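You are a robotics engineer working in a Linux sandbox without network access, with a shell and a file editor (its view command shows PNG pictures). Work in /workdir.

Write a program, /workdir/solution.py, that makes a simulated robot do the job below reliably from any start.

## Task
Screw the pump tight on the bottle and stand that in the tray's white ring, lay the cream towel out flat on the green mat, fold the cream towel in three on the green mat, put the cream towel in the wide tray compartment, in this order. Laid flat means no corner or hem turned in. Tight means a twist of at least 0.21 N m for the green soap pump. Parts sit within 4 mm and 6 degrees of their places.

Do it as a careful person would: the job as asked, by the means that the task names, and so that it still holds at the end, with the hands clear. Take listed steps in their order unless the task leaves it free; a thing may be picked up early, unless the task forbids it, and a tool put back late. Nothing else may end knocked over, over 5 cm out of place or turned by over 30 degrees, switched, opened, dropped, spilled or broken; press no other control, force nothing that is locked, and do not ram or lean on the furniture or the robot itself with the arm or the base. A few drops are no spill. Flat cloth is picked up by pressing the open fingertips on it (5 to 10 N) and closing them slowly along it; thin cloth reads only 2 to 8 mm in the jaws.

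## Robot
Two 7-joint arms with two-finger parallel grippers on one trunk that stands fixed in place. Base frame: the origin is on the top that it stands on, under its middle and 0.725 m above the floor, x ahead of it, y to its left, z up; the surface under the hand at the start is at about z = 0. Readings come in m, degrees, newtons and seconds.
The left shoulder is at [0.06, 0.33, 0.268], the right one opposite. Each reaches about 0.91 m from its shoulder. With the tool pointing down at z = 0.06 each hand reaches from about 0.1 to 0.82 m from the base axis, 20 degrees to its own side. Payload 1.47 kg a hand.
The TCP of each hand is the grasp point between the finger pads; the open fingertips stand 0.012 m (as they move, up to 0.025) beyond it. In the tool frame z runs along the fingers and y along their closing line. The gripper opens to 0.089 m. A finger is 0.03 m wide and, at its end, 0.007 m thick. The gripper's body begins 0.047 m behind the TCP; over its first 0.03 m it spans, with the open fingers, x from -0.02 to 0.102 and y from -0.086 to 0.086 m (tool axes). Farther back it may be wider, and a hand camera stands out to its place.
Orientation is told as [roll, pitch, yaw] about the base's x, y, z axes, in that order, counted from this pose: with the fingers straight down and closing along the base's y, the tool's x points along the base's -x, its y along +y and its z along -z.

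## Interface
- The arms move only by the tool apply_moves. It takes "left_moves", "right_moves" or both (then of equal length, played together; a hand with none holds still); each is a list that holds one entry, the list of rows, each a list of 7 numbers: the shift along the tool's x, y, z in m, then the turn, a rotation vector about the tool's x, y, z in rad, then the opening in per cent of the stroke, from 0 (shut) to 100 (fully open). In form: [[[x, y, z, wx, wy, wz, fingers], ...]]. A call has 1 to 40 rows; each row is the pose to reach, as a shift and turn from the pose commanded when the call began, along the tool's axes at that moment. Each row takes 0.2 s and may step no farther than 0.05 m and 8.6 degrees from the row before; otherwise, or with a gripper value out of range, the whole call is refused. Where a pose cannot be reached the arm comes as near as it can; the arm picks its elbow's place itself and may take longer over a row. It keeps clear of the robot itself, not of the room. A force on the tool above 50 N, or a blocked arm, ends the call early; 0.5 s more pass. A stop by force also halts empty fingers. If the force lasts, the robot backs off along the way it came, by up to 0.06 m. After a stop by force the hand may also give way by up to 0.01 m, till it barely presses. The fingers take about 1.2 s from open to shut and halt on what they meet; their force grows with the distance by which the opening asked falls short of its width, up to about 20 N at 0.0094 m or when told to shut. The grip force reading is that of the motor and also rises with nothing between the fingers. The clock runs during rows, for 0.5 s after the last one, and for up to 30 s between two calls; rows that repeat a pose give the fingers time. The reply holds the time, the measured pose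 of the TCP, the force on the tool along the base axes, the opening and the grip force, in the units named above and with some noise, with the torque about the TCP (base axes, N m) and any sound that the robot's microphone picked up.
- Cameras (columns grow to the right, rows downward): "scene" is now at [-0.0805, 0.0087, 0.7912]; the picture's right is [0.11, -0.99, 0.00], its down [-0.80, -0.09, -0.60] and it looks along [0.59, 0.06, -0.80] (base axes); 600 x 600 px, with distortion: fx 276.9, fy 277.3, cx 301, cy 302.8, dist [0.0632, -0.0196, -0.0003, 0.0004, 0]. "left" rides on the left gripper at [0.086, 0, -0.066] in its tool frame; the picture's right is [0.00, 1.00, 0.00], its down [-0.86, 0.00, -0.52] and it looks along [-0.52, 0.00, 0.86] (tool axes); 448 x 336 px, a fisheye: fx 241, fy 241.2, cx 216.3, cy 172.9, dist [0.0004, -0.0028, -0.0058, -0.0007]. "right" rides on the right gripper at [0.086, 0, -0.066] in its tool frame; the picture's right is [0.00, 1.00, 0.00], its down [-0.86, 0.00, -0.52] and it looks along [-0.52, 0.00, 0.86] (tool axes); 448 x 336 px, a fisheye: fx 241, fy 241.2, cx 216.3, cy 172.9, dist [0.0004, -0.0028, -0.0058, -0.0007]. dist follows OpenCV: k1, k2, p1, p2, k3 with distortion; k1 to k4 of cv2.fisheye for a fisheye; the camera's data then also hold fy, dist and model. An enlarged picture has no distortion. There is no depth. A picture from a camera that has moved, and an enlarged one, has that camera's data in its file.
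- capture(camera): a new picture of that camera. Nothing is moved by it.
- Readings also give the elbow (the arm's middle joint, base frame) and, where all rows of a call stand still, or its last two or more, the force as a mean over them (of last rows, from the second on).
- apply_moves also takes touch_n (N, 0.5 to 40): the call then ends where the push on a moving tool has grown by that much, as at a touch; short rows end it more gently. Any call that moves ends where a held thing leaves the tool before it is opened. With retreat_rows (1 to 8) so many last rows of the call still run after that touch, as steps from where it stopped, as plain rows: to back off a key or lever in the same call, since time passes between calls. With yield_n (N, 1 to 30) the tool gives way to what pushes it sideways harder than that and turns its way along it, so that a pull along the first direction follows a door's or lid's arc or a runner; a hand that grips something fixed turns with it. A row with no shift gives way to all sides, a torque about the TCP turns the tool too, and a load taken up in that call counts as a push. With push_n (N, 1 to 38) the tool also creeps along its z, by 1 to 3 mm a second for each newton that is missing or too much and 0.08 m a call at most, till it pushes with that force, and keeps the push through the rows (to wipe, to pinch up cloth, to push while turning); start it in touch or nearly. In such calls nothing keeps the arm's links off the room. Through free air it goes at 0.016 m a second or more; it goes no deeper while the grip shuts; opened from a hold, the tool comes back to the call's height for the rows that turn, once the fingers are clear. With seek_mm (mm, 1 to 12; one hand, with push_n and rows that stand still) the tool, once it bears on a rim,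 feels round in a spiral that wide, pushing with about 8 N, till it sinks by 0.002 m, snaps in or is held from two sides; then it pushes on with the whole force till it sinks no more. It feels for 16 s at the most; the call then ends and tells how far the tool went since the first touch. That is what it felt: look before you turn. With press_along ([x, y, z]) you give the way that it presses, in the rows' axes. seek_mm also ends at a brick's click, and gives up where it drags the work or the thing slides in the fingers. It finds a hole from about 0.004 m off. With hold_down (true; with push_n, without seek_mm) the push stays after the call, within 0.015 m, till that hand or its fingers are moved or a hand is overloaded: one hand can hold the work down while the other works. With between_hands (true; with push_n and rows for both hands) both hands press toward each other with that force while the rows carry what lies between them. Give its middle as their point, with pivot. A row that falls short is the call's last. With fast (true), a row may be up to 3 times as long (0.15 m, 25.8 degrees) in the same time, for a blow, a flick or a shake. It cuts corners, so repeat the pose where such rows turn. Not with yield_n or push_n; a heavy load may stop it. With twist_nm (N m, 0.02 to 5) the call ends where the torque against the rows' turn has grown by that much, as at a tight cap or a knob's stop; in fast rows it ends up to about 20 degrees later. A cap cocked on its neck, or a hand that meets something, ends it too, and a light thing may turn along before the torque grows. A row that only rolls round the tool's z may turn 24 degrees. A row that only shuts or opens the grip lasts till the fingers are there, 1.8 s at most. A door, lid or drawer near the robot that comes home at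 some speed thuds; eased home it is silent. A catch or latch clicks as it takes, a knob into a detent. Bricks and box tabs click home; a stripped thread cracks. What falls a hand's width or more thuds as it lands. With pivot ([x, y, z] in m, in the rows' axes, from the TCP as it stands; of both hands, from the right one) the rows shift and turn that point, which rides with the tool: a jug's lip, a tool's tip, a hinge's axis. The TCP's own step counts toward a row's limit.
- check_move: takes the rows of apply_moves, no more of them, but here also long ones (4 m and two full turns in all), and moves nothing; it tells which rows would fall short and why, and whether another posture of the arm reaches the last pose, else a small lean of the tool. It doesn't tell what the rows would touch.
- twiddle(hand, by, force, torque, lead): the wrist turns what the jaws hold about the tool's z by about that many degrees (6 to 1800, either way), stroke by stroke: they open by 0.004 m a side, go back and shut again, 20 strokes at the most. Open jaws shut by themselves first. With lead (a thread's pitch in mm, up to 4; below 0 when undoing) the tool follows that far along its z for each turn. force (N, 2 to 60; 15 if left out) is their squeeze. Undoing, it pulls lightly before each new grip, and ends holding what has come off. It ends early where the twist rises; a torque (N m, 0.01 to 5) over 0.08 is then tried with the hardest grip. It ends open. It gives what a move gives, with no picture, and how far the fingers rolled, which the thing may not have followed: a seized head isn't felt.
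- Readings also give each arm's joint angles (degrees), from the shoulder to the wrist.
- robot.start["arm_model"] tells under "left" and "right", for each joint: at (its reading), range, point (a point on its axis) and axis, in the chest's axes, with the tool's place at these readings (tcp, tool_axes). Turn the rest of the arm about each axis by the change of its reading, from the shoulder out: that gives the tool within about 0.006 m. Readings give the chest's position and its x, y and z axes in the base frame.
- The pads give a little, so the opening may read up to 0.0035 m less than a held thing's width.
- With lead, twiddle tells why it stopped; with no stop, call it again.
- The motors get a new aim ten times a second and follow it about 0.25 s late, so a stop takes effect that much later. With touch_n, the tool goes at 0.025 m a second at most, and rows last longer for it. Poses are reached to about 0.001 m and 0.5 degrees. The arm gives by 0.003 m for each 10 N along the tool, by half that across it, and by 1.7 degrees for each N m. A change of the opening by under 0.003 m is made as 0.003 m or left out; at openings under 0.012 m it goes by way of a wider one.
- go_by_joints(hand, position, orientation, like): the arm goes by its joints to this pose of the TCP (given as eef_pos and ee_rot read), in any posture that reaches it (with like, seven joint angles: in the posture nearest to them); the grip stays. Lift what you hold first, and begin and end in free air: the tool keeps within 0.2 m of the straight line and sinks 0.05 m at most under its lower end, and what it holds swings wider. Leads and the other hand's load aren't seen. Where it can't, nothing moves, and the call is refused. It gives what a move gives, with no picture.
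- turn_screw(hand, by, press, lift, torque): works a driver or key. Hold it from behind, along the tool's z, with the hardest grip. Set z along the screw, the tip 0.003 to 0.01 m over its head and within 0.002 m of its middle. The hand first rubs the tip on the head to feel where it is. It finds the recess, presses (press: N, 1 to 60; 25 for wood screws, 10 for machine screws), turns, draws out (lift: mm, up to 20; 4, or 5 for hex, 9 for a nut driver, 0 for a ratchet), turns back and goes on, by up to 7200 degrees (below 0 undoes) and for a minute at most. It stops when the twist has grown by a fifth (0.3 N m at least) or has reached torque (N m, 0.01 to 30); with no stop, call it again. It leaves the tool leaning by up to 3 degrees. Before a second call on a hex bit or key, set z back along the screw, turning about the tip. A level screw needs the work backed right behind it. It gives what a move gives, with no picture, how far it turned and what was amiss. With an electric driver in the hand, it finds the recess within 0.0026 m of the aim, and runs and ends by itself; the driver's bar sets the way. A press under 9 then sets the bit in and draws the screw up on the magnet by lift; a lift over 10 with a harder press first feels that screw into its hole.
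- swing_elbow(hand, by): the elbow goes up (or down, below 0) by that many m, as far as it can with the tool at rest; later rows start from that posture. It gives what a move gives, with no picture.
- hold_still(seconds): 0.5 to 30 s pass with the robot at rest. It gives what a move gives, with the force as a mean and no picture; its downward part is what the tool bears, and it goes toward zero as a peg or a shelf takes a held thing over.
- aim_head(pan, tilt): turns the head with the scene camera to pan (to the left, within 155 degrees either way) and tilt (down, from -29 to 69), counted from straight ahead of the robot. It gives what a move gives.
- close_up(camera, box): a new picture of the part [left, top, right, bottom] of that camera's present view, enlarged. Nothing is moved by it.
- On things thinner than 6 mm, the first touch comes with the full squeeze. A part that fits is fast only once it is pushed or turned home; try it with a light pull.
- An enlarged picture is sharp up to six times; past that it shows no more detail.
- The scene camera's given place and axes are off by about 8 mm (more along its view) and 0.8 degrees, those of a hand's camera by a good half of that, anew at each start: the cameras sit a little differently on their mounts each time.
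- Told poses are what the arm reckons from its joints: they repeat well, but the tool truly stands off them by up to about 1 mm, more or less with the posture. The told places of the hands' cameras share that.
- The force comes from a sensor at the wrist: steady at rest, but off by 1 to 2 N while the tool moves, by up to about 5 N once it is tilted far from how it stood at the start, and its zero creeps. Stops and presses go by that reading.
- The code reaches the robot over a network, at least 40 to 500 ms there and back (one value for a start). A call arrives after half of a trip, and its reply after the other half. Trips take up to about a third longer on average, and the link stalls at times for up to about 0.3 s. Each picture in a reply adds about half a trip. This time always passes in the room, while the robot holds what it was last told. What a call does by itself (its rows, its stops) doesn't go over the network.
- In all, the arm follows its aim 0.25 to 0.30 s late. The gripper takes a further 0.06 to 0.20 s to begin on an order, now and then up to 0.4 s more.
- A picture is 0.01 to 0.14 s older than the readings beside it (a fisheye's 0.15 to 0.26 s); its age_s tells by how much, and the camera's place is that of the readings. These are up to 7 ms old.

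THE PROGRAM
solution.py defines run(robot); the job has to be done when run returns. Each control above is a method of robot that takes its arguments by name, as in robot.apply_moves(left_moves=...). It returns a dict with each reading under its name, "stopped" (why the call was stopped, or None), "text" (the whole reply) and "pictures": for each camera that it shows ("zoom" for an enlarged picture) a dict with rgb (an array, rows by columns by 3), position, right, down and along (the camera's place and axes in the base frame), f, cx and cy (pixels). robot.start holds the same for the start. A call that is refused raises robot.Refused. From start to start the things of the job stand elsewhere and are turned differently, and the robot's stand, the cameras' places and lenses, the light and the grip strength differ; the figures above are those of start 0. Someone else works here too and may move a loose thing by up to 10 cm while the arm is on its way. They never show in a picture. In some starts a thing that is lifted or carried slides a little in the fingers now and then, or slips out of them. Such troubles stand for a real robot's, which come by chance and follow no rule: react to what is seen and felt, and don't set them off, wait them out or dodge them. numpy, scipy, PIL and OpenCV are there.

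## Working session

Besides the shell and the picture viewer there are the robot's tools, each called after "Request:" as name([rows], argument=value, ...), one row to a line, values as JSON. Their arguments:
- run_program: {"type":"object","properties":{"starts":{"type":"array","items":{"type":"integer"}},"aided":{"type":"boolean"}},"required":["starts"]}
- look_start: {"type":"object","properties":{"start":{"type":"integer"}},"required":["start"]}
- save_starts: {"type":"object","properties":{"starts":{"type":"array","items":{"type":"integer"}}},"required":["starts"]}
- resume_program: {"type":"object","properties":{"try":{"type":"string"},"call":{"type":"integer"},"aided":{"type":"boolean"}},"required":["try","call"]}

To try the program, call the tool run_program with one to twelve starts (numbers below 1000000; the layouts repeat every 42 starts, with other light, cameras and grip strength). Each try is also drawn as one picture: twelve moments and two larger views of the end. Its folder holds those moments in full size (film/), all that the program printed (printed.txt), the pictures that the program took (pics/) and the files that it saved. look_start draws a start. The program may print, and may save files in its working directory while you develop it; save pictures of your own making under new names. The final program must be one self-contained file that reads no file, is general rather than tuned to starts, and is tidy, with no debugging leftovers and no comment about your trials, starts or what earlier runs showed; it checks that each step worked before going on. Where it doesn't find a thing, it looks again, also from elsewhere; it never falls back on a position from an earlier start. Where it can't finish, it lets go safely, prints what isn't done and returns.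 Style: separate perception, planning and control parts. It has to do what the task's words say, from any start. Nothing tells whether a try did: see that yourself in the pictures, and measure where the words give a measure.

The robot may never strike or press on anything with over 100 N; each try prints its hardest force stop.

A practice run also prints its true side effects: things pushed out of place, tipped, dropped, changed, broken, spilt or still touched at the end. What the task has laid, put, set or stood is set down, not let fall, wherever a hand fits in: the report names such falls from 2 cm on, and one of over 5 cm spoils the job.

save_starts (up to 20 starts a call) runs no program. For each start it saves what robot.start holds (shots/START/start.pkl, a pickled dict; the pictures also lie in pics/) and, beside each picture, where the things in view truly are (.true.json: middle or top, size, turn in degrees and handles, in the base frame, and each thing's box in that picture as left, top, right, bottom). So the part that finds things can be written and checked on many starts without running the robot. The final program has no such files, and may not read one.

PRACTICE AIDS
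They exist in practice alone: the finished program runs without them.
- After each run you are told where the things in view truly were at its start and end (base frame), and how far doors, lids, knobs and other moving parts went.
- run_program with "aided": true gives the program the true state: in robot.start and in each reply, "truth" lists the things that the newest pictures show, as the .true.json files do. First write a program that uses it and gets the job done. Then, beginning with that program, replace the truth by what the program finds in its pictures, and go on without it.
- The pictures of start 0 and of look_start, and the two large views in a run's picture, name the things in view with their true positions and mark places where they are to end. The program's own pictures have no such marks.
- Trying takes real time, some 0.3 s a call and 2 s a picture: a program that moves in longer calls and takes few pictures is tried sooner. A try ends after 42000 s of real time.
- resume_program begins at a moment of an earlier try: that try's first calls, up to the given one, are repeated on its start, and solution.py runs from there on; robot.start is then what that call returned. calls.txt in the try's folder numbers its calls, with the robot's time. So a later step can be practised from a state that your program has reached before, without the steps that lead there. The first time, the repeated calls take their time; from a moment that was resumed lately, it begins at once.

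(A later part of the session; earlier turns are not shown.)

```bash
cd /workdir && cat src/00_head.py src/10_geom.py src/40_rig.py src/45_eyes.py src/90_run.py
```

```text
"""Screws the pump on the bottle, stands it in the ring, then flattens, folds and stows the towel.

Parts, in this order: geometry, perception, planning, control, and the job itself.
Lengths are in metres; angles are in degrees, except for joint vectors (radians).
"""
import contextlib
import itertools
import re

import cv2
import numpy as np
from scipy import ndimage, optimize
from scipy.spatial.transform import Rotation

HANDS = ("left", "right")
OTHER = {"left": "right", "right": "left"}
SIDE = {"left": 1.0, "right": -1.0}
UP = np.array([0.0, 0.0, 1.0])
TOOL_DOWN = np.diag([-1.0, 1.0, -1.0])
STROKE = 0.089
TOWEL_SIZE = np.array([0.418, 0.257])
CAMERA_IN_TOOL = np.array([0.086, 0.0, -0.066])
SIGHT_PITCH = 17.0          # from the tool's z to the middle of the view that the fingers leave free


class Failure(Exception):
    """A step could not be done."""


class Mishap(Failure):
    """An attempt went wrong in a way that a fresh look and another attempt may mend."""


# ---------------------------------------------------------------- geometry

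def unit(v):
    v = np.asarray(v, float)
    return v / np.linalg.norm(v, axis=-1, keepdims=True)


def at_height(point, z):
    return np.array([point[0], point[1], z], float)


def heading(yaw):
    return np.array([np.cos(np.radians(yaw)), np.sin(np.radians(yaw)), 0.0])


def bearing(v):
    return float(np.degrees(np.arctan2(v[1], v[0])))


def wrap(angle, period=360.0):
    return (angle + period / 2) % period - period / 2


def turn(axis, angle):
    return Rotation.from_rotvec(unit(axis) * angle, degrees=True).as_matrix()


def tool(yaw, lean=0.0, towards=None):
    """Tool axes with the fingers down and the camera facing `yaw`; `lean` tips the fingers that way, or `towards`."""
    return turn(heading((yaw if towards is None else towards) + 90), -lean) @ turn(UP, yaw) @ TOOL_DOWN


def axes_from_reading(angles):
    return Rotation.from_euler("xyz", angles, degrees=True).as_matrix() @ TOOL_DOWN


def reading_from_axes(axes):
    spin = axes @ TOOL_DOWN.T
    yaw = bearing(spin[:, 0])
    rest = turn(UP, -yaw) @ spin
    return np.array([bearing([rest[1, 1], -rest[1, 2]]), bearing([rest[0, 0], -rest[2, 0]]), yaw])


def viewpoint(target, yaw, distance, depression=90.0):
    """Tool pose from which the hand's camera looks at a target."""
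    axes = tool(yaw, 90.0 - depression - SIGHT_PITCH)
    sight = tool(yaw, 90.0 - depression)[:, 2]
    return np.asarray(target) - sight * distance - axes @ CAMERA_IN_TOOL, axes


class Box:
    """A level rectangle; its first side runs along `yaw`."""

    def __init__(self, centre, yaw, size):
        self.centre, self.yaw, self.size = at_height(centre, 0.0), float(yaw), np.asarray(size, float)
        self.along, self.across = heading(yaw), heading(yaw + 90)

    def local(self, points):
        offset = np.asarray(points)[..., :2] - self.centre[:2]
        return np.stack([offset @ self.along[:2], offset @ self.across[:2]], -1)

    def world(self, u, v, z=0.0):
        u, v = np.asarray(u, float)[..., None], np.asarray(v, float)[..., None]
        return self.centre + u * self.along + v * self.across + z * UP

    def corners(self, z=0.0):
        return self.world(np.array([1, -1, -1, 1]) * self.size[0] / 2, np.array([1, 1, -1, -1]) * self.size[1] / 2, z)

    def grid(self, *counts):
        """Points that are spread evenly over the rectangle, its outline included."""
        u, v = np.meshgrid(*(np.linspace(-0.5, 0.5, count) * size for count, size in zip(counts, self.size)))
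        return self.world(u.ravel(), v.ravel())

    def facing(self, yaw):
        """The same rectangle with its first side as near to a bearing as may be."""
        quarters = int(round((yaw - self.yaw) / 90))
        return Box(self.centre, self.yaw + 90 * quarters, self.size[::-1] if quarters % 2 else self.size)

    def distance(self, points):
        """Level distance to the outline, negative inside."""
        excess = np.abs(self.local(points)) - self.size / 2
        return np.linalg.norm(np.maximum(excess, 0), axis=-1) + np.minimum(excess.max(-1), 0)


def count_near(points, point, radius):
    return sum(np.linalg.norm((other - point)[:2]) < radius for other in points)


def steps_between(a, b, step, step_angle):
    angle = np.degrees(Rotation.from_matrix(a[1].T @ b[1]).magnitude())
    return max(1, int(np.ceil(max(np.linalg.norm(b[0] - a[0]) / step, angle / step_angle) - 1e-6)))


def interpolate(a, b, count):
    """`count` poses from just after pose a up to pose b."""
    spin = Rotation.from_matrix(a[1].T @ b[1]).as_rotvec()
    return [(a[0] + (b[0] - a[0]) * t, a[1] @ Rotation.from_rotvec(spin * t).as_matrix())
            for t in np.arange(1, count + 1) / count]


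def smoothed(start, track, width=5):
    """The running mean of a track of poses: it sets off and stops gently, so that what hangs from the hand hardly swings."""
    poses = [start] * (width - 1) + track + track[-1:] * (width - 1)
    positions, spins = np.array([pose[0] for pose in poses]), Rotation.from_matrix([pose[1] for pose in poses])
    return [(positions[i:i + width].mean(0), spins[i:i + width].mean().as_matrix()) for i in range(len(poses) - width + 1)]


# ---------------------------------------------------------------- control

def percent(opening):
    return float(np.clip(100 * opening / STROKE, 0, 100))


def tip_reach(opening):
    """How far the fingertips stand beyond the TCP."""
    return float(np.interp(opening, [0, 0.03, 0.058, 0.08, 0.089], [0.025, 0.0245, 0.0215, 0.0160, 0.012]))


class Rig:
    """The robot, commanded in the base frame."""

    def __init__(self, robot, planner):
        self.robot, self.planner = robot, planner
        self.reply, self.tolerance = robot.start, 0.0
        self.grip = {hand: 100.0 if self.gap(hand) > 0.02 else 0.0 for hand in HANDS}

    def pose(self, hand):
        return np.array(self.reply[hand + "_eef_pos"]), axes_from_reading(self.reply[hand + "_ee_rot"])

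    def tips(self, hand):
        position, axes = self.pose(hand)
        return position + axes[:, 2] * tip_reach(self.gap(hand))

    def gap(self, hand):
        return self.reply[hand + "_finger_gap"]

    def holds(self, hand):
        return self.grip[hand] == 0 and self.gap(hand) > 0.0015

    def force(self, hand):
        return np.array(self.reply[hand + "_force"])

    def torque(self, hand):
        return np.array(self.reply[hand + "_wrist_torque"])

    def joints(self):
        return {hand: np.radians(self.reply[hand + "_joint angles"]) for hand in HANDS}

    def stopped(self):
        return self.reply["stopped"] or ""

    def lost_hold(self):
        return "left the tool" in self.stopped()

    def falls_short(self, text):
        """Whether a reply tells of rows that are out of reach by more than the tolerance."""
        misses = [float(m) + float(degrees) / 500 for m, degrees in re.findall(r"short by ([\d.]+) m and ([\d.]+) degrees", text)]
        return ("out of reach" in text or "fall short" in text) and max(misses, default=1.0) >= self.tolerance

    def aim_head(self, pan, tilt):
        self.reply = self.robot.aim_head(pan=pan, tilt=tilt)

    def wait(self, seconds):
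        self.reply = self.robot.hold_still(seconds=seconds)

    def send(self, rows, **options):
        """Plays rows that are given in the tool frames; False if the call ended early."""
        try:
            self.reply = self.robot.apply_moves(**{hand + "_moves": [r] for hand, r in rows.items()}, **options)
        except self.robot.Refused as refusal:
            raise Mishap(f"the robot refused a move: {refusal}") from refusal
        for hand, r in rows.items():
            self.grip[hand] = r[-1][6]
        return not (self.stopped() or self.falls_short(self.reply["text"]))

    def _rows(self, hand, poses, grip):
        (origin, axes), rows, last = self.pose(hand), [], np.zeros(3)
        for position, target in poses:
            spin = Rotation.from_matrix(axes.T @ target).as_rotvec()
            if np.linalg.norm(spin - last) > np.pi:
                spin -= 2 * np.pi * unit(spin)
            rows.append([*map(float, axes.T @ (position - origin)), *map(float, spin), grip])
            last = spin
        return rows

    def follow(self, scripts, step=0.04, step_angle=7.5, grips=None, rest=0, smooth=False, **options):
        """Takes each hand through its list of poses, together; False if they didn't get through."""
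        ways = {hand: [self.pose(hand)] + list(poses) for hand, poses in scripts.items()}
        counts = [max(steps_between(way[i], way[i + 1], step, step_angle) for way in ways.values())
                  for i in range(len(next(iter(scripts.values()))))]
        tracks = {hand: [pose for a, b, n in zip(way, way[1:], counts) for pose in interpolate(a, b, n)] + way[-1:] * rest
                  for hand, way in ways.items()}
        if smooth:
            tracks = {hand: smoothed(ways[hand][0], track) for hand, track in tracks.items()}
        grips = {**self.grip, **(grips or {})}
        first, holding, alarms = 0, list(filter(self.holds, scripts)), 0
        while first < max(map(len, tracks.values())):
            part = {hand: track[first:first + 40] for hand, track in tracks.items()}
            if self.send({hand: self._rows(hand, poses, grips[hand]) for hand, poses in part.items()}, **options):
                first += 40
            elif self.lost_hold() and all(map(self.holds, holding)) and alarms < 3:
                off = sum(np.linalg.norm([p - self.pose(hand)[0] for p, _ in poses], axis=1) for hand, poses in part.items())
                first, alarms = first + int(off.argmin()), alarms + 1
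            else:
                return False
        return True

    def move(self, hand, *poses, grip=None, **options):
        return self.follow({hand: poses}, grips=None if grip is None else {hand: grip}, **options)

    def carry(self, hand, *poses, **options):
        """Moves a hand that must get through, and must keep what it holds."""
        if not self.move(hand, *poses, **options):
            raise Mishap(self.stopped() or "a pose was out of reach")

    def shift(self, hand, offset, **options):
        position, axes = self.pose(hand)
        return self.move(hand, (position + offset, axes), **options)

    def set_fingers(self, hands, *grips, **options):
        """Opens or shuts through the given openings (per cent) with the tools at rest."""
        return self.send({hand: [[0.0] * 6 + [float(g)] for g in grips] for hand in hands}, **options)

    def in_reach(self, scripts):
        """Whether the robot itself expects to get through these poses."""
        rows = {hand + "_moves": [self._rows(hand, poses, self.grip[hand])] for hand, poses in scripts.items()}
        try:
            return not self.falls_short(self.robot.check_move(**rows)["text"])
        except self.robot.Refused:
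            return True

    def _swing(self, hand, posture):
        for q in self.planner.legs(hand, self.joints()[hand], posture):
            tcp, axes = self.planner.arms[hand].forward(q[None])[:2]
            try:
                self.reply = self.robot.go_by_joints(hand=hand, position=tcp[0].tolist(), like=np.degrees(q).tolist(),
                                                     orientation=reading_from_axes(axes[0]).tolist())
            except self.robot.Refused:
                return False
            if self.stopped():
                raise Mishap(self.stopped())
        return True

    def swing_to(self, hand, posture, ignore=()):
        """Goes by the joints to a posture, in free air."""
        if np.abs(posture - self.joints()[hand]).max() < 0.02:
            return True
        for detour in (False, True):
            route = self.planner.route(hand, posture, self.joints(), ignore, detour)
            if not route or all(self._swing(hand, q) for q in route):
                return bool(route)
        self.planner.bar(hand, posture)
        return False

    def begin(self, hand, plans, ignore=(), check=True):
        """Brings the hand to the first pose of the best plan that it can go through with, and gives that plan."""
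        for plan in plans[:1] + plans[1:24:4]:
            if self.swing_to(hand, plan.joints[0], ignore):
                if not check or len(plan.poses) == 1 or self.in_reach({hand: plan.poses[1:]}):
                    return plan
        raise Mishap(f"the {hand} arm finds no way")

    def rest(self, hand):
        return self.swing_to(hand, REST_POSTURE)

    def rest_both(self):
        """Takes both arms out of the head's view; arms that are in each other's way are first drawn up and apart."""
        for _ in range(4):
            if all([self.rest(hand) for hand in HANDS + HANDS[:1]][1:]):
                return
            for hand in HANDS:
                position, axes = self.pose(hand)
                if np.abs(self.joints()[hand] - REST_POSTURE).max() > 0.1:
                    raised = at_height(position, max(position[2], 0.25))
                    self.move(hand, (raised, axes))
                    plumb = Rotation.align_vectors([-UP], [axes[:, 2]])[0].as_matrix() @ axes
                    self.move(hand, ((raised + [0.45, 0.15 * SIDE[hand], 0.35]) / 2, plumb))
        raise Failure("the arms can't be taken out of the way")

    def settle(self, hand):
        """Lets the hand stand for as long as its camera lags."""
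        self.set_fingers([hand], self.grip[hand])

    def set_down(self, hand, lowest=0.02):
        """Lowers what a hand holds until it meets something, lets go and lifts the hand."""
        if self.holds(hand):
            position, axes = self.pose(hand)
            self.move(hand, (at_height(position, lowest), axes), step=0.003, touch_n=2.5)
        self.set_fingers([hand], 50, 100)
        position, axes = self.pose(hand)
        if position[2] < 0.2:
            back = position - axes[:, 2] * 0.06
            self.move(hand, (back, axes), (at_height(back, max(back[2], 0.22)), axes), step=0.03)


class Eyes:
    """Takes pictures, moving a hand's camera where that is needed, and hands them to the perception."""

    def __init__(self, rig):
        self.rig, self.planner, self.room = rig, rig.planner, rig.planner.room
        self.errors = {camera: np.zeros(6) for camera in MOUNT_ERROR}
        self.whole = {camera: (self._place(camera), Picture(data)) for camera, data in rig.reply["pictures"].items()}
        self.casts = {camera: colour_cast([picture]) for camera, (_, picture) in self.whole.items()}
        self.glare = {camera: 20 * np.mean(picture.rgb.min(-1) > 245) for camera, (_, picture) in self.whole.items()}

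    def _place(self, camera):
        return self.rig.pose(camera) if camera in HANDS else (np.zeros(3), np.eye(3))

    def _camera(self, camera):
        """The camera's last whole picture, as if it were taken from where the camera is now."""
        (then, then_axes), picture = self.whole[camera]
        now, axes = self._place(camera)
        return picture.carried(axes @ then_axes.T, now - axes @ then_axes.T @ then)

    def _capture(self, camera):
        picture = Picture(self.rig.robot.capture(camera=camera)["pictures"][camera], self.casts[camera])
        self.whole[camera] = self._place(camera), picture
        return picture

    def picture(self, camera, around=None, radius=None):
        """A picture from the calibrated camera; with `around`, enlarged on a ball of that radius about that point."""
        view = self._camera(camera)
        if around is None:
            return corrected(self._capture(camera), view.axes, self.errors[camera])
        height, width = view.rgb.shape[:2]
        half = min(view.f * np.arctan(radius / np.linalg.norm(around - view.position)), height / 2)
        u, v = np.clip(view.project(around), half, np.array([width, height]) - half)
        box = [int(round(edge)) for edge in (u - half, v - half, u + half, v + half)]
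        data = self.rig.robot.close_up(camera=camera, box=box)["pictures"]["zoom"]
        return corrected(Picture(data, self.casts[camera]), view.axes, self.errors[camera])

    def visit(self, hand, target, distance, yaws=range(0, 360, 30), slants=(0, 15, 30, 45)):
        """Brings a hand's camera to look at a target; False if the arm finds no such view."""
        views = list(itertools.product(yaws, slants, (1.0, 1.2)))
        scripts = [[viewpoint(target, yaw, distance * more, 90 - slant)] for yaw, slant, more in views]
        costs = [slant / 15 + 3 * (more - 1) for _, slant, more in views]
        try:
            self.rig.begin(hand, self.planner.one(hand, scripts, self.rig.joints(), costs))
        except Mishap:
            return False
        self.rig.settle(hand)
        return True

    def survey(self):
        """Finds the mat and the tray, and calibrates all cameras on the mat's edges."""
        rig, room = self.rig, self.room
        shots = [(camera, picture.axes, Picture(picture.data, self.casts[camera])) for camera, (_, picture) in self.whole.items()]

        def shoot(camera):
            picture = self._capture(camera)
            shots.append((camera, picture.axes, picture))
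        for hand in HANDS:
            rig.swing_to(hand, READY_POSTURE)
            shoot(hand)
            rig.rest(hand)
        shoot("scene")
        for pan in (None, 0, 45, -45):
            if pan is not None:
                rig.aim_head(pan, 55)
                shoot("scene")
            pictures = [shot[2] for shot in shots]
            mat, mat_seen = find_rectangle(pictures, MAT_SIZE, 0.0, MAT, [TABLE])
            tray, tray_seen = find_rectangle(pictures, TRAY_SIZE, 0.012, TRAY, [MAT, TABLE])
            if mat_seen > 0.3 and tray_seen > 0.6:
                break
        else:
            raise Failure("the mat or the tray is not in sight")
        room.mat, room.tray = mat, tray
        room.things["survey"] = np.array([[*tray.centre[:2], 0.0, 0.24]])
        target = at_height(mat.centre, 0.0) + [max(0.0, 0.25 - mat.centre[0]), 0, 0]
        for hand in HANDS:
            for yaw in (90, 180, 270):
                if self.visit(hand, target, 0.42, (yaw - 15, yaw, yaw + 15)):
                    shoot(hand)
            rig.rest(hand)
        del room.things["survey"]
        self.casts = {camera: colour_cast([p for c, _, p in shots if c == camera]) for camera in MOUNT_ERROR}
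        shots = [(camera, mount, Picture(picture.data, self.casts[camera])) for camera, mount, picture in shots]
        room.mat, self.errors = calibrate(shots, mat)
        self.overviews = [corrected(picture, mount, self.errors[camera]) for camera, mount, picture in shots]
        room.tray = refine_tray(self.overviews, tray)

    def search(self, name, spots, examine):
        """Looks down on each spot in turn, with either hand, until examine(hand, spot) finds the thing."""
        for distance, spot in itertools.product((0.36, 0.46), spots):
            for hand in sorted(HANDS, key=lambda h: self.glare[h] - self.rig.holds(h) - SIDE[h] * (spot[1] - 0.03)):
                self.rig.rest(OTHER[hand])
                if self.visit(hand, spot, distance):
                    found = examine(hand, self.room.floor(spot))
                    if found is not None:
                        return found
        raise Failure(f"the {name} is nowhere to be seen")

    def ring_near(self, hand, spot, reach):
        spot = at_height(spot, TRAY_FLOOR)
        ring, plain = find_circles(self.picture(hand, spot, reach + 0.04), spot, reach, [RING_CIRCLE])
        return ring if plain > 0.4 else None

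    def neck_near(self, hand, foot, circles=NECK_CIRCLES, least=0.35):
        """The foot of the open bottle, seen from close above."""
        foot = self.room.floor(foot)
        foot, plain = find_circles(self.picture(hand, foot + UP * NECK_HEIGHT, 0.04), foot, 0.018, circles)
        return foot if plain > least else None

    def bottle_near(self, hand, spot):
        foot, plain = find_circles(self.picture(hand, spot, 0.19), spot, 0.17, BOTTLE_CIRCLES)
        if plain < 0.1 or not self.visit(hand, foot + UP * NECK_HEIGHT, 0.22):
            return None
        first, facing = self.neck_near(hand, foot), bearing(-self.rig.pose(hand)[1][:, 0])
        if first is None or not self.visit(hand, first + UP * NECK_HEIGHT, 0.22, facing + np.array([180, 150, 210]), (0, 15)):
            return first
        second = self.neck_near(hand, first)
        return None if second is None else (first + second) / 2

    def pump_near(self, hand, spot, with_bottle):
        for green in green_spots(self.picture(hand), spot, 0.3)[:3]:
            pump = PumpView(self.picture(hand, green, 0.07)).find(self.room.floor(green)[2], with_bottle)
            if pump.match > 0.65:
                return pump
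        return None

    def pump_view(self, hand, pump):
        return PumpView(self.picture(hand, pump.collar + pump.stem * 0.016, 0.042))

    def hidden(self, picture, camera):
        """Tells which points the robot's own parts hide from a camera."""
        joints = self.rig.joints()
        parts = [POLE_BALLS + [0, 0, 0, 0.012], [[0.06, 0.33 * side, 0.0, 0.08] for side in (1, -1)], [[0, 0, 0.0, 0.052]]]
        parts += [np.column_stack([self.planner.arms[hand].balls(joints[hand][None])[0], BALL_RADII + 0.008])
                  for hand in HANDS if hand != camera]
        balls = np.vstack(parts)
        balls = balls[np.linalg.norm(balls[:, :3] - picture.position, axis=1) > 0.15]
        return lambda points: behind_balls(picture.position, points, balls)

    def free_spots(self, radius):
        """Places in the wide compartment and on the mat with nothing on the floor around them."""
        room = self.room
        view = TopView(self.picture("scene"), (room.mat.centre + room.tray.centre) / 2, 0.5, 0.005)
        bare = ndimage.distance_transform_edt(ndimage.binary_closing(view.kind == MAT, iterations=2)) * view.cell
        in_tray = compartment(room.tray).world([-0.085, 0.0, 0.085], [0, 0, 0], TRAY_FLOOR)
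        on_mat = [spot for spot in view.points[::12, ::12][bare[::12, ::12] > radius] if room.mat.distance(spot) < 0]
        spots = list(in_tray) + sorted(on_mat, key=lambda spot: np.linalg.norm(spot - [0.45, 0, 0]))[:4]
        return [spot for spot in spots if all(np.linalg.norm(thing[0, :2] - spot[:2]) > radius + 0.035 for thing in room.things.values())]

    def follow_tray(self, tolerance=0.01):
        """Looks whether the tray is still where it was, and takes its new place if not."""
        room, pictures = self.room, [self.picture("scene")]
        tray, seen = find_rectangle(pictures, TRAY_SIZE, 0.012, TRAY, [MAT, TABLE])
        tray = refine_tray(pictures, Box(tray.centre, room.tray.yaw + wrap(tray.yaw - room.tray.yaw, 180), TRAY_SIZE))
        if seen > 0.5 and np.linalg.norm(tray.corners() - room.tray.corners(), axis=1).max() > tolerance:
            room.set_tray(tray)

    def pump_at_ring(self):
        """Whether the head sees the pump upright over the ring, or can't see that place."""
        collar = self.room.tray.world(*RING_IN_TRAY, TRAY_FLOOR + COLLAR_SEATED + 0.012)
        picture = self.picture("scene", collar, 0.08)
        view = TopView(picture, collar, 0.025, 0.001, collar[2])
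        unseen = self.hidden(picture, "scene")(view.points) | ~view.colours.any(-1)
        return np.sum(view.kind == PUMP) * view.cell ** 2 > 1.5e-4 or unseen.any()

    def towel(self, around, height=0.004):
        """The towel's outline, as the head sees it around a place."""
        around, mat, tray = at_height(around, 0.0), self.room.mat, self.room.tray
        picture = self.picture("scene", around, TOWEL_VIEW)
        return Outline(picture, around, height, self.hidden(picture, "scene"),
                       lambda points: (mat.distance(points) < 0.02) | (tray.distance(points) < 0))

    def find_towel(self, first, height):
        """Looks for the towel at a place, then round about, and has it in the middle of the view."""
        mat, tray = self.room.mat, self.room.tray
        for around in (first, mat.centre, tray.centre, *mat.grid(2, 2)):
            seen = self.towel(around, height)
            if seen.share > 0.08:
                middle = seen.points.mean(0)
                return seen if np.linalg.norm(middle - around) < 0.15 else self.towel(middle, height)
        raise Failure("the towel is nowhere to be seen")


# ---------------------------------------------------------------- the job as a whole

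def run(robot):
    rig = Rig(robot, Planner(robot.start, Room()))
    eyes = Eyes(rig)
    dispenser, laundry = Dispenser(rig, eyes), Laundry(Cloth(rig, eyes))
    try:
        eyes.survey()
        dispenser.run()
        laundry.run(dispenser.keep)
    except Exception as trouble:        # whatever it is, nothing may stay in the hands
        print(f"giving up: {trouble}; not done:", ", ".join(dispenser.undone() + laundry.undone()) or "clearing the hands")
        for hand in sorted(HANDS, key=rig.gap):
            with contextlib.suppress(Failure):
                rig.set_down(hand)
```

```bash
cd /workdir && cat src/22_pump_see.py src/20_pic.py
```

```text
# ---------------------------------------------------------------- perception: the pump, the bottle and the ring

def hoop(radius, height, out=0.0):
    angles = np.linspace(0, 2 * np.pi, 24, endpoint=False)
    return np.column_stack([out + radius * np.cos(angles), radius * np.sin(angles), np.full(24, height)])


# The pump's parts as convex shapes, green or not, from the collar's middle: x along the nozzle, z up the stem.
PUMP_PARTS = [(np.vstack([hoop(*h) for h in part]), green) for part, green in (
    ([(0.0147, -0.0086), (0.0147, 0.0061), (0.0122, 0.0086)], 1),
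    ([(0.0147, 0.0061)], 1),
    ([(0.0089, 0.0086), (0.0089, 0.0117)], 0),
    ([(0.0066, 0.0244), (0.0066, 0.0335)], 1),
    ([(0.0086, 0.0325), (0.0086, 0.0386), (0.0061, 0.0411), (0.003, 0.0345, 0.0295), (0.003, 0.0386, 0.0295)], 1))]
PUMP_GREEN_MIDDLE = np.array([0.003, 0.0, 0.013])
# How far the pump may be off a guess: in the fingers, lying on a floor, standing on one, upright in the air, and lying askew.
IN_HAND_SPREAD = (0.0006, 0.004, 0.004, 5, 0.5, 8)
LYING_SPREAD = (0.005, 0.0005, 0.005, 1, 8, 12)
STANDING_SPREAD = (0.005, 0.005, 0.002, 1, 1, 20)
UPRIGHT_SPREAD = (0.005, 0.005, 0.005, 1, 1, 20)
ASKEW_SPREAD = (0.005, 0.004, 0.005, 6, 8, 15)
COLLAR_RADIUS = 0.0145
BOTTLE_RADIUS = 0.025
NECK_HEIGHT = 0.091
# White circles: radius, how far beside it the white has ended, and height over the floor that they stand on.
NECK_CIRCLES = [(0.011, 0.0022, NECK_HEIGHT), (0.013, 0.003, 0.0745)]
BOTTLE_CIRCLES = NECK_CIRCLES + [(0.0205, 0.005, 0.004)]
RING_CIRCLE = (0.029, 0.0045, 0.007)
RING_IN_TRAY = np.array([-0.0925, -0.0695])
DIVIDER_IN_TRAY = -0.0575
COMPARTMENT_IN_TRAY = np.array([0.035, 0.0])
COMPARTMENT_SIZE = np.array([0.178, 0.306])


class Pump:
    """The middle of the pump's collar, and its axes: nozzle, side, stem."""

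    def __init__(self, collar, axes, match=0.0):
        self.collar, self.axes, self.match = collar, axes, match
        self.nozzle, self.stem = axes[:, 0], axes[:, 2]
        self.upright = self.stem[2] > 0.7

    def rolled(self, angle):
        return Pump(self.collar, self.axes @ turn(UP, angle))

    def moved(self, change, frame):
        """Shifted along a frame's axes, tilted about the first two of them and rolled about the stem."""
        tilt = Rotation.from_rotvec(frame[:, :2] @ change[3:5], degrees=True).as_matrix()
        return Pump(self.collar + frame @ change[:3], tilt @ self.rolled(change[5]).axes)

    def frame(self, across=None):
        """Axes that end with the stem and begin with a direction across it, by default a level one."""
        if across is None:
            across = self.nozzle if self.upright else unit(np.cross(UP, self.stem))
        return np.column_stack([across, np.cross(self.stem, across), self.stem])


class PumpView:
    """Matches the pump's shape to the green and to the edges in a picture."""

    def __init__(self, picture):
        self.picture = picture
        colours = cv2.GaussianBlur(picture.rgb.astype(np.float32), (0, 0), 1.2)
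        hues, kind = picture.hues(colours), picture.surfaces(colours)
        neutral = colours / np.exp([picture.cast[0], 0.0, picture.cast[1]])
        green = neutral[..., 1] > 1.55 * neutral[..., ::2].max(-1) + 2
        ground = np.isin(kind, (TABLE, TRAY)) | ((colours.max(-1) > 16) & (hues[..., 0] > 0.1))
        self.evidence = np.select([green, ground, kind == MAT], [1.0, -1.0, -0.4], -0.1).astype(np.float32)
        self.green = max(green.sum(), 1)
        self.sight = picture.axes @ np.r_[(np.argwhere(green).sum(0)[::-1] / self.green - picture.middle) / picture.focal, 1.0]
        slopes = np.stack(np.gradient(np.log(colours + 5), axis=(1, 0)), -1)
        size = np.sqrt(np.sum(slopes ** 2, (2, 3)))
        slopes /= (np.maximum(ndimage.maximum_filter(size, 5), 0.04))[..., None, None]
        u, v = slopes[..., 0], slopes[..., 1]
        self.edges = cv2.GaussianBlur(np.stack([(u * u - v * v).sum(-1), 2 * (u * v).sum(-1)], -1), (0, 0), 2.5)

    def match(self, pump):
        """How well the green fills the pump's shape, and how well edges follow the outlines of its parts."""
        shape, lines = np.zeros(self.evidence.shape, np.uint8), []
        for part, green in PUMP_PARTS:
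            outline = np.clip(self.picture.project(pump.collar + part @ pump.axes.T), -2e3, 2e3)
            hull = cv2.convexHull(np.round(outline * 16).astype(np.int32))
            cv2.fillConvexPoly(shape, hull, green, shift=4)
            lines.append(np.stack([hull[:, 0], np.roll(hull[:, 0], -1, 0)], 1) / 16)
        start, end = np.concatenate(lines).astype(np.float32).transpose(1, 0, 2)
        du, dv = (end - start).T
        length, points = np.hypot(du, dv) + 1e-6, start + (end - start) * np.float32([0.1, 0.3, 0.5, 0.7, 0.9])[:, None, None]
        seen = cv2.remap(self.edges, points[..., 0], points[..., 1], cv2.INTER_LINEAR).mean(0)
        along = np.sum((seen[:, 0] * (dv * dv - du * du) - seen[:, 1] * 2 * du * dv) / length) / length.sum()
        return cv2.mean(self.evidence, shape)[0] * cv2.countNonZero(shape) / self.green, along

    def find(self, floor, with_bottle):
        """The pump that the green belongs to: lying on the floor, or upright on the bottle."""
        lying = [(floor + (BOTTLE_RADIUS if with_bottle else COLLAR_RADIUS),
                  np.column_stack([heading(yaw + 90), UP, heading(yaw)]) @ turn(UP, roll))
                 for yaw in range(0, 360, 15) for roll in range(0, 360, 45 if with_bottle else 180)]
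        upright = [(floor + NECK_HEIGHT, turn(UP, yaw)) for yaw in range(0, 360, 15)]
        eye, fits = self.picture.position, []
        for poses, spread in ((lying, LYING_SPREAD), (upright, STANDING_SPREAD)):
            guesses = []
            for height, axes in poses:
                middle = axes @ PUMP_GREEN_MIDDLE
                guesses.append(Pump(eye + self.sight * (height + middle[2] - eye[2]) / self.sight[2] - middle, axes))
            fits += [fit_about([self], guess, spread) for guess in sorted(guesses, key=lambda pump: self.match(pump)[0])[-2:]]
        return max(fits, key=lambda pump: pump.match)


def fit_about(views, guess, spread, across=None):
    """The best match near a guess; `spread` tells how far off that may be, along and about the axes of its frame."""
    frame = guess.frame(across)

    def match(x):
        pump = guess.moved(x * spread, frame)
        return np.mean([view.match(pump) for view in views], axis=0)

    def improve(x, size, weights):
        options = {"initial_simplex": x + size * np.eye(7, 6), "xatol": 0.015, "fatol": 3e-4, "maxfev": 350}
        found = optimize.minimize(lambda x: 0.004 * x @ x - match(x) @ weights, x, method="Nelder-Mead", options=options)
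        return found.fun, found.x
    starts = [np.zeros(6), improve(np.zeros(6), 0.8, (1.0, 0.3))[1]]
    best = min((improve(improve(x, 0.5, (0.5, 2.0))[1], -0.2, (0.3, 2.0)) for x in starts), key=lambda found: found[0])[1]
    pump = guess.moved(best * spread, frame)
    return Pump(pump.collar, pump.axes, match(best)[0])


def fit_pump(views, guess, spread, across=None):
    """The best match near a guess; where that is a poor one, also with the nozzle turned elsewhere."""
    def fill(pump):
        return np.mean([view.match(pump)[0] for view in views])
    pump = fit_about(views, guess, spread, across)
    if pump.match > 0.8:
        return pump
    angle = max(range(30, 345, 15), key=lambda angle: max(fill(pump.rolled(angle)), fill(guess.rolled(angle))))
    other = fit_about(views, guess.rolled(angle), spread, across)
    return other if other.match > pump.match + 0.03 else pump


def green_spots(picture, centre, radius):
    """Where there are green patches of about the pump's size, the nearest to the centre first."""
    view = TopView(picture, centre, radius, 0.002, 0.02)
    green = ndimage.binary_opening(view.kind == PUMP)
    labels, count = ndimage.label(ndimage.binary_dilation(green, iterations=6))
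    patches = [view.points[green & (labels == k + 1)] for k in range(count)]
    spots = [patch.mean(0) for patch in patches if 2.5e-4 < len(patch) * view.cell ** 2 < 6e-3]
    return sorted(spots, key=lambda spot: np.linalg.norm(spot - centre))


def find_circles(picture, centre, reach, circles):
    """Where white circles stand one above the other within reach of a point, and how plainly they show."""
    neutral = picture.rgb / np.exp([picture.cast[0], 0.0, picture.cast[1]])
    light = cv2.GaussianBlur(np.log(neutral.min(-1) + 10).astype(np.float32), (0, 0), 0.7)
    spokes = np.array([heading(yaw) for yaw in range(0, 360, 15)])
    offsets = [(radius + np.array([-width, 0, width]))[:, None, None] * spokes + UP * height for radius, width, height in circles]

    def contrast(inner, on, outer):
        ridge = np.sort(np.minimum(on - inner, on - outer) + 0.25 * (2 * on - inner - outer), axis=0)
        return ridge[2:-6].mean(0)
    cell, margin, count = 0.0012, 30, 2 * int(reach / 0.0012) + 1
    ticks = (np.arange(count + 2 * margin) - count // 2 - margin) * cell
    grid, scores = centre + np.stack(np.broadcast_arrays(ticks[:, None], ticks[None, :], 0.0), -1), 0.0
    for rims in offsets:
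        plane = picture.sample(grid + UP * rims[0, 0, 2], light)
        cells = margin + np.round(rims[..., :2] / cell).astype(int)
        scores = scores + contrast(*(np.array([plane[i:i + count, j:j + count] for i, j in rim]) for rim in cells))
    middle = grid[margin:-margin, margin:-margin].reshape(-1, 3)[scores.argmax()]
    for step in (cell / 2, cell / 8):
        near = middle + np.array([(i, j, 0) for i in range(-4, 5) for j in range(-4, 5)]) * step
        scores = sum(contrast(*(picture.sample(rim[:, None] + near, light) for rim in rims)) for rims in offsets)
        middle = near[scores.argmax()]
    return middle, float(scores.max())


def oriented_tray(tray, ring):
    """The tray turned so that its wide compartment lies along its first axis; it goes with its ring where that has moved."""
    yaw = tray.yaw + (180 if tray.local(ring)[0] > 0 else 0)
    centre = Box(ring, yaw, tray.size).world(*-RING_IN_TRAY)
    return Box(centre if np.linalg.norm(centre - tray.centre) > 0.008 else tray.centre, yaw, tray.size)


# ---------------------------------------------------------------- perception: pictures

# Hues of the surfaces under neutral light, as log(red / green) and log(blue / green).
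MAT, TABLE, TRAY, TOWEL, WHITE, PUMP, OTHER_HUE = range(7)
HUES = np.array([(-0.42, -0.22), (-0.20, 0.16), (0.155, -0.345), (0.03, -0.125), (0.0, 0.01), (-1.0, -0.9)])


def hue_of(rgb):
    level = np.log(np.asarray(rgb, np.float32) + 3.0)
    return np.stack([level[..., 0] - level[..., 1], level[..., 2] - level[..., 1]], -1)


def colour_cast(pictures):
    """The shift of hue that the light and a camera add, judged from the mat, the table and the tray."""
    pixels = np.concatenate([cv2.blur(p.rgb, (5, 5))[::3, ::3].reshape(-1, 3) for p in pictures])
    hues = hue_of(pixels[pixels.max(-1) > 35])
    counts = np.histogram2d(*hues.T, bins=200, range=[[-1.005, 0.995]] * 2)[0]
    density = np.sqrt(ndimage.gaussian_filter(counts, 2.5))
    shifts = np.stack(np.indices((57, 57)), -1).reshape(-1, 2) * 0.01 - 0.28
    mat, table, tray = (ndimage.map_coordinates(density, ((shifts + HUES[k] + 1) * 100).T, order=1) for k in (MAT, TABLE, TRAY))
    return shifts[np.argmax(np.sqrt(mat * table) + 0.3 * tray)]


class Picture:
    """A picture with its camera."""

    def __init__(self, data, cast=(0.0, 0.0)):
        self.data, self.cast = data, np.asarray(cast, np.float32)
        self.rgb, self.f = data["rgb"], data["f"]
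        self.position = np.asarray(data["position"], float)
        self.axes = np.array([data["right"], data["down"], data["along"]], float).T
        self.focal = np.array([data["f"], data.get("fy", data["f"])])
        self.middle = np.array([data["cx"], data["cy"]])
        self.dist, self.fisheye = data.get("dist"), data.get("model") == "fisheye"

    def placed(self, position, axes):
        place = {"position": position, "right": axes[:, 0], "down": axes[:, 1], "along": axes[:, 2]}
        return Picture({**self.data, **place}, self.cast)

    def carried(self, change, shift):
        """The same camera after a rigid motion."""
        return self.placed(change @ self.position + shift, change @ self.axes)

    def project(self, points):
        x, y, z = np.moveaxis((np.asarray(points, float) - self.position) @ self.axes, -1, 0)
        k = self.dist
        if self.fisheye:
            radius = np.hypot(x, y) + 1e-12
            angle = np.arctan2(radius, z)
            square = np.minimum(angle, 1.3) ** 2
            scale = angle * (1 + square * (k[0] + square * (k[1] + square * (k[2] + square * k[3])))) / radius
            u, v = x * scale, y * scale
        else:
            u, v = x / np.maximum(z, 1e-3), y / np.maximum(z, 1e-3)
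            if k is not None:
                square = np.minimum(u * u + v * v, 2.5)
                scale = 1 + square * (k[0] + square * (k[1] + square * k[4]))
                u, v = (u * scale + 2 * k[2] * u * v + k[3] * (square + 2 * u * u),
                        v * scale + 2 * k[3] * u * v + k[2] * (square + 2 * v * v))
        return np.stack([u, v], -1) * self.focal + self.middle

    def sample(self, points, image=None):
        """Values seen at a grid of points; zero where they are out of view."""
        uv = np.clip(self.project(points), -1e4, 1e4).astype(np.float32)
        image = self.rgb.astype(np.float32) if image is None else image
        return cv2.remap(image, uv[..., 0], uv[..., 1], cv2.INTER_LINEAR)

    def hues(self, colours):
        return hue_of(colours) - self.cast

    def surfaces(self, colours):
        """Which surface each colour belongs to."""
        hues = self.hues(colours)
        distance = np.linalg.norm(hues[..., None, :] - HUES, axis=-1)
        kind = np.where((distance.min(-1) < 0.16) & (colours.max(-1) > 24), distance.argmin(-1), OTHER_HUE)
        return np.where((hues[..., 0] < -0.62) & (hues[..., 1] < -0.55) & (colours[..., 1] > 18), PUMP, kind)


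class TopView:
    """A picture laid on a level plane: rows run along x, columns along y."""

    def __init__(self, picture, centre, radius, cell, height=0.0):
        self.picture, self.cell = picture, cell
        ticks = np.arange(-round(radius / cell), round(radius / cell) + 1) * cell
        self.origin = np.array([centre[0] + ticks[0], centre[1] + ticks[0], height])
        self.points = self.place(np.stack(np.indices((len(ticks), len(ticks))), -1))
        self.colours = picture.sample(self.points, cv2.GaussianBlur(picture.rgb.astype(np.float32), (0, 0), 0.8))
        self.kind = picture.surfaces(self.colours)

    def place(self, cells):
        cells = np.asarray(cells, float)
        return self.origin + np.concatenate([cells * self.cell, 0 * cells[..., :1]], -1)

    def at(self, field, points):
        cells = (np.asarray(points)[..., :2] - self.origin[:2]) / self.cell
        return ndimage.map_coordinates(field, np.moveaxis(cells, -1, 0), order=1)


def behind_balls(eye, points, balls):
    """Which points have one of the balls (x, y, z, radius) between them and the eye."""
    sight, hidden = unit(points - eye).astype(np.float32), np.zeros(points.shape[:-1], bool)
    for ball in balls:
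        offset = ball[:3] - eye
        hidden |= sight @ offset.astype(np.float32) > np.sqrt(max(offset @ offset - ball[3] ** 2, 0.0))
    return hidden
```

```bash
cd /workdir && ls runs | tail -30; cat dev/lg.sh; cat dev/wrap.py | head -80; cat dev/hooks.py | head -80; cat dev/e16.py; cat dev/full.py
```

```text
025_start143
025_start145
025_start153
025_start154
025_start162
025_start167
026_start215
026_start220
026_start221
026_start222
026_start225
026_start227
026_start229
026_start234
026_start237
026_start240
026_start246
026_start251
027_start252
027_start253
027_start257
027_start258
027_start263
027_start269
027_start271
027_start277
027_start279
027_start284
027_start288
027_start293
#!/bin/bash
# lg.sh run start from to : log between two call numbers
awk -v a=$3 -v b=$4 '/^#[0-9]+ /{n=substr($1,2)+0} n>=a&&n<=b' /workdir/runs/$1_start$2/log.txt | grep -vE "^(ENTER|LEAVE) lies_flat|^ENTER lay_by_hem|force on the tool changed" | sed -E 's/ T=\[[^]]*\]//; s/,\[.Corner.*\]\) Box/ Box/; s/np.False_/s/g; s/np.True_/L/g; s/,.press_along.: \[[^]]*\]//; s/\/[0-9]+ ([lr]) p=/ \1 /' | cut -c1-${5:-260}
import warnings; warnings.filterwarnings('ignore',message='Gimbal')
def instrument(spy,rig,eyes):
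    real=eyes.picture
    def picture(*a,**k):
        p=real(*a,**k); _pk.dump(dict(pic=p.data,cast=p.cast,camera=a[0],truth=dict(spy.truth),pose={h:rig.pose(h) for h in HANDS},joints=rig.joints()),open(f'c{spy.n:03d}.pkl','wb')); return p
    eyes.picture=picture
def show(v):
    if isinstance(v,Pump): return f'Pump(c={v.collar},stem={v.stem},noz={bearing(v.nozzle):.0f},m={v.match:.2f})'
    if isinstance(v,Box): return f'Box({v.centre[:2]},{v.yaw:.1f},{v.size})'
    if isinstance(v,Corner): return f'Corner({v.point[:2]},in={v.inward:.0f},ang={v.angle:.0f},f={v.fault:.1f})'
    if isinstance(v,Outline): return f'Outline(area={v.share:.2f},{[show(c) for c in v.corners]})'
    if isinstance(v,(tuple,list)): return '('+','.join(show(x) for x in v[:6])+')'
    if isinstance(v,dict): return '{'+','.join(f'{k}:{show(x)}' for k,x in v.items())+'}'
    if isinstance(v,np.ndarray): return str(v) if v.size<5 else '[..]'
    if isinstance(v,float): return f'{v:.4g}'
    return str(v)[:60] if isinstance(v,(int,str,bool,type(None))) else '.'
def trace(obj,names,after=None):
    for name in names.split():
        def wrap_(f,name=name):
            def g(*a,**k):
                log('ENTER',name,show(a))
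                try: r=f(*a,**k)
                except Failure as e: log('RAISE',name,repr(e)); raise
                log('LEAVE',name,show(r))
                if after: after()
                return r
            return g
        if isinstance(obj,dict): obj[name]=wrap_(obj[name])
        else: setattr(obj,name,wrap_(getattr(obj,name)))
def true_pump(spy):
    T=spy.truth; P=T.get('green soap pump'); H=T.get('green soap pump head')
    if not P: return
    c=np.array(P['centre'])
    if P['tilt']<30: a=UP
    else:
        a=heading(P['yaw']+90); a=a*np.sign(a@((np.array(H['centre'])-c) if H else heading(T['washstand tray']['yaw'])))
    B=T.get('ribbed bottle',{})
    log('    TRUE collar',c+0.034*a,'stem',a,'tilt',P['tilt'],'yaw',P['yaw'],'| bottle',B.get('centre'),B.get('tilt'),B.get('yaw'))
def surveyed(spy,eyes):
    if 'green mat' not in spy.truth or 'washstand tray' not in spy.truth: return
    tr=true_room(spy); room=eyes.room
    d=lambda x,y:f'{1000*(x.centre-y.centre)[0]:5.1f} {1000*(x.centre-y.centre)[1]:5.1f} {wrap(x.yaw-y.yaw,180):5.1f}'
    log('SURVEY mat',d(room.mat,tr.mat),'tray',d(room.tray,tr.tray),'true ring',tr.tray.world(*RING_IN_TRAY))
def dump_state(eyes):
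    room=eyes.room; b=lambda x:(x.centre.tolist(),x.yaw,x.size.tolist())
    log('STATE',repr(dict(errors={k:v.tolist() for k,v in eyes.errors.items()},casts={k:np.asarray(v).tolist() for k,v in eyes.casts.items()},mat=b(room.mat),tray=b(room.tray),things={k:v.tolist() for k,v in room.things.items()})))
import pickle as _pk, time as _tm, traceback as _tb
np.set_printoptions(precision=4,suppress=True,linewidth=200)
_LOG=open('log.txt','w')
def log(*a): print(*a,file=_LOG,flush=True)
class Spy:
    def __init__(s,r):
        s._r=r; s.start=r.start; s.Refused=r.Refused; s.n=0; s.t0=_tm.time(); s.truth={}; s.last=r.start; s.keep=[]; s._note(r.start)
    def _note(s,r):
        for t in r.get('truth',[]): s.truth[t['name']]=t
    def __getattr__(s,name):
        f=getattr(s._r,name)
        def call(**k):
            s.n+=1
            try: r=f(**k)
            except s.Refused as e:
                log(f'#{s.n} {name} REFUSED {str(e)[:250]}'); raise
            s._note(r)
            if name in('capture','close_up'):
                pic=r['pictures'][k['camera'] if name=='capture' else 'zoom']
                cv2.imwrite(f'p{s.n:03d}.png',pic['rgb'][:,:,::-1])
                _pk.dump(dict(pic=pic,camera=k['camera'],truth=dict(s.truth),reply={a:b for a,b in s.last.items() if a not in('pictures','text')}),open(f'p{s.n:03d}.pkl','wb'))
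                log(f'#{s.n} {name} {k}')
            elif 'clock' in r:
                s.last=r
                hs=[h for h in HANDS if h+'_moves' in k or k.get('hand')==h] or HANDS
                o={a:b for a,b in k.items() if not a.endswith('_moves') and a not in('position','orientation','like','hand')}
                ex=[x[:170] for x in r['text'].split('\n') if not x.startswith(('left_','right_','clock','chest','head')) and 'joints allow' not in x]
                for h in hs:
                    log(f"#{s.n} {name[:5]} {o or ''} t={r['clock']}/{_tm.time()-s.t0:.0f} {h[0]} p={r[h+'_eef_pos']} r={r[h+'_ee_rot']} F={r[h+'_force']} T={r[h+'_wrist_torque']} g={r[h+'_finger_gap']}/{r[h+'_grasp_force']}".replace(', ',','))
                if ex: log('      >>',ex)
            else: log(f'#{s.n} {name}',r['text'][:250])
            return r
        return call
def tw(spy):
    t=spy.truth.get('cream towel')
    if t: log('   towel',t['own_corners'],t['lies_open'],t['top_z'])
    return t
def tp(spy):
    for n in('green soap pump','ribbed bottle'):
        t=spy.truth.get(n)
        if t: log('   ',n,t['centre'],'yaw',t['yaw'],'tilt',t['tilt'],{k:v for k,v in t.items() if k not in('name','centre','yaw','tilt','size','foot_top_z','box')})
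def true_room(spy):
    room=Room(); T=spy.truth
    room.mat=Box(T['green mat']['top'],T['green mat']['yaw'],T['green mat']['size'])
    t=T['washstand tray']; room.tray=Box(t['centre'],t['yaw'],t['size'][:2])
    if 'ribbed bottle' in T:
        c=T['ribbed bottle']['centre']; room.things['bottle']=np.array([[c[0],c[1],z,r] for z,r in((0.025,0.028),(0.055,0.028),(0.085,0.018))])
    return room
def run(robot): full(robot,115)
def towel_hooks(spy,rig,eyes,cl,job,limit):
    look=cl.look
    def lk(*a):
        limit(); o=look(*a); tw(spy); b=o.rectangle()
        log('LOOK',spy.n,show(o),show(b),f'short={o.shortfall(Box(b.centre,b.yaw,TOWEL_SIZE)):.4f} folds={job.folds} hems',[(h.long,round(float(h.fault),1)) for h in o.hems()])
        if job.folds: eyes.picture('scene',b.centre,0.19)
        return o
    cl.look=lk
    take=cl.take; pinch=cl.pinch; P={}
    def tk(plans,pinches):
        P['plans']=plans; log('TAKE',{h:(p.point[:2].round(3).tolist(),round(p.outlet),p.twist,p.lean,round(p.opening,3)) for h,p in pinches.items()},'merit',round(float(plans['left'].merit),1),'end',{h:(plans[h].poses[-1][0].round(3).tolist(),reading_from_axes(plans[h].poses[-1][1]).round().tolist()) for h in HANDS})
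        take(plans,pinches)
    def pn(pinches,*a):
        pinch(pinches,*a)
    cl.take,cl.pinch=tk,pn
    lay=cl.lay
    def ly(l,plans,st):
        log('LAY',show(l.site),f'{l.first_yaw:.0f}>{l.first_yaw+l.swivel:.0f} span {l.span:.3f} onward {bearing(l.onward):.0f}'); lay(l,plans,st)
    cl.lay=ly
    trace(cl,'make_room homes lay_by_hem lay_by_diagonal fold stow free_hands stretch'); trace(job,'lies_flat'); trace(eyes,'follow_tray')
    tl=eyes.towel
    def tw_(*a):
        o=tl(*a); tw(spy); return o
    eyes.towel=tw_
def full(robot,minutes=80,pump=True):
    spy=Spy(robot); pl=Planner(robot.start,Room()); rig=Rig(spy,pl); eyes=Eyes(rig)
    def limit():
        if _tm.time()-spy.t0>minutes*60: raise RuntimeError('limit')
    try:
        eyes.survey(); surveyed(spy,eyes); dump_state(eyes); instrument(spy,rig,eyes)
        D=Dispenser(rig,eyes)
        def plimit():
            true_pump(spy)
            if spy.n>330: raise RuntimeError('limit')
        trace(D,'put_back find_ring find_bottle pick check_hold feel_in seat insert hand_over take_from_above twist tighten stand_in_ring leave_in_ring'.replace(' feel_in',''),plimit)
        try: D.run(); surveyed(spy,eyes); print('pump done',rig.reply['clock'],spy.n)
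        except Exception as e:
            log(_tb.format_exc()); print('PUMP EXC',repr(e))
            for h in HANDS: rig.set_down(h)
        dump_state(eyes); log('TOWEL',spy.n)
        cl=Cloth(rig,eyes); job=Laundry(cl); towel_hooks(spy,rig,eyes,cl,job,limit)
        job.run(D.keep); print('towel done',rig.reply['clock'],spy.n,'pump at ring',eyes.pump_at_ring())
    except Exception as e: log(_tb.format_exc()); print('EXC',repr(e))
```

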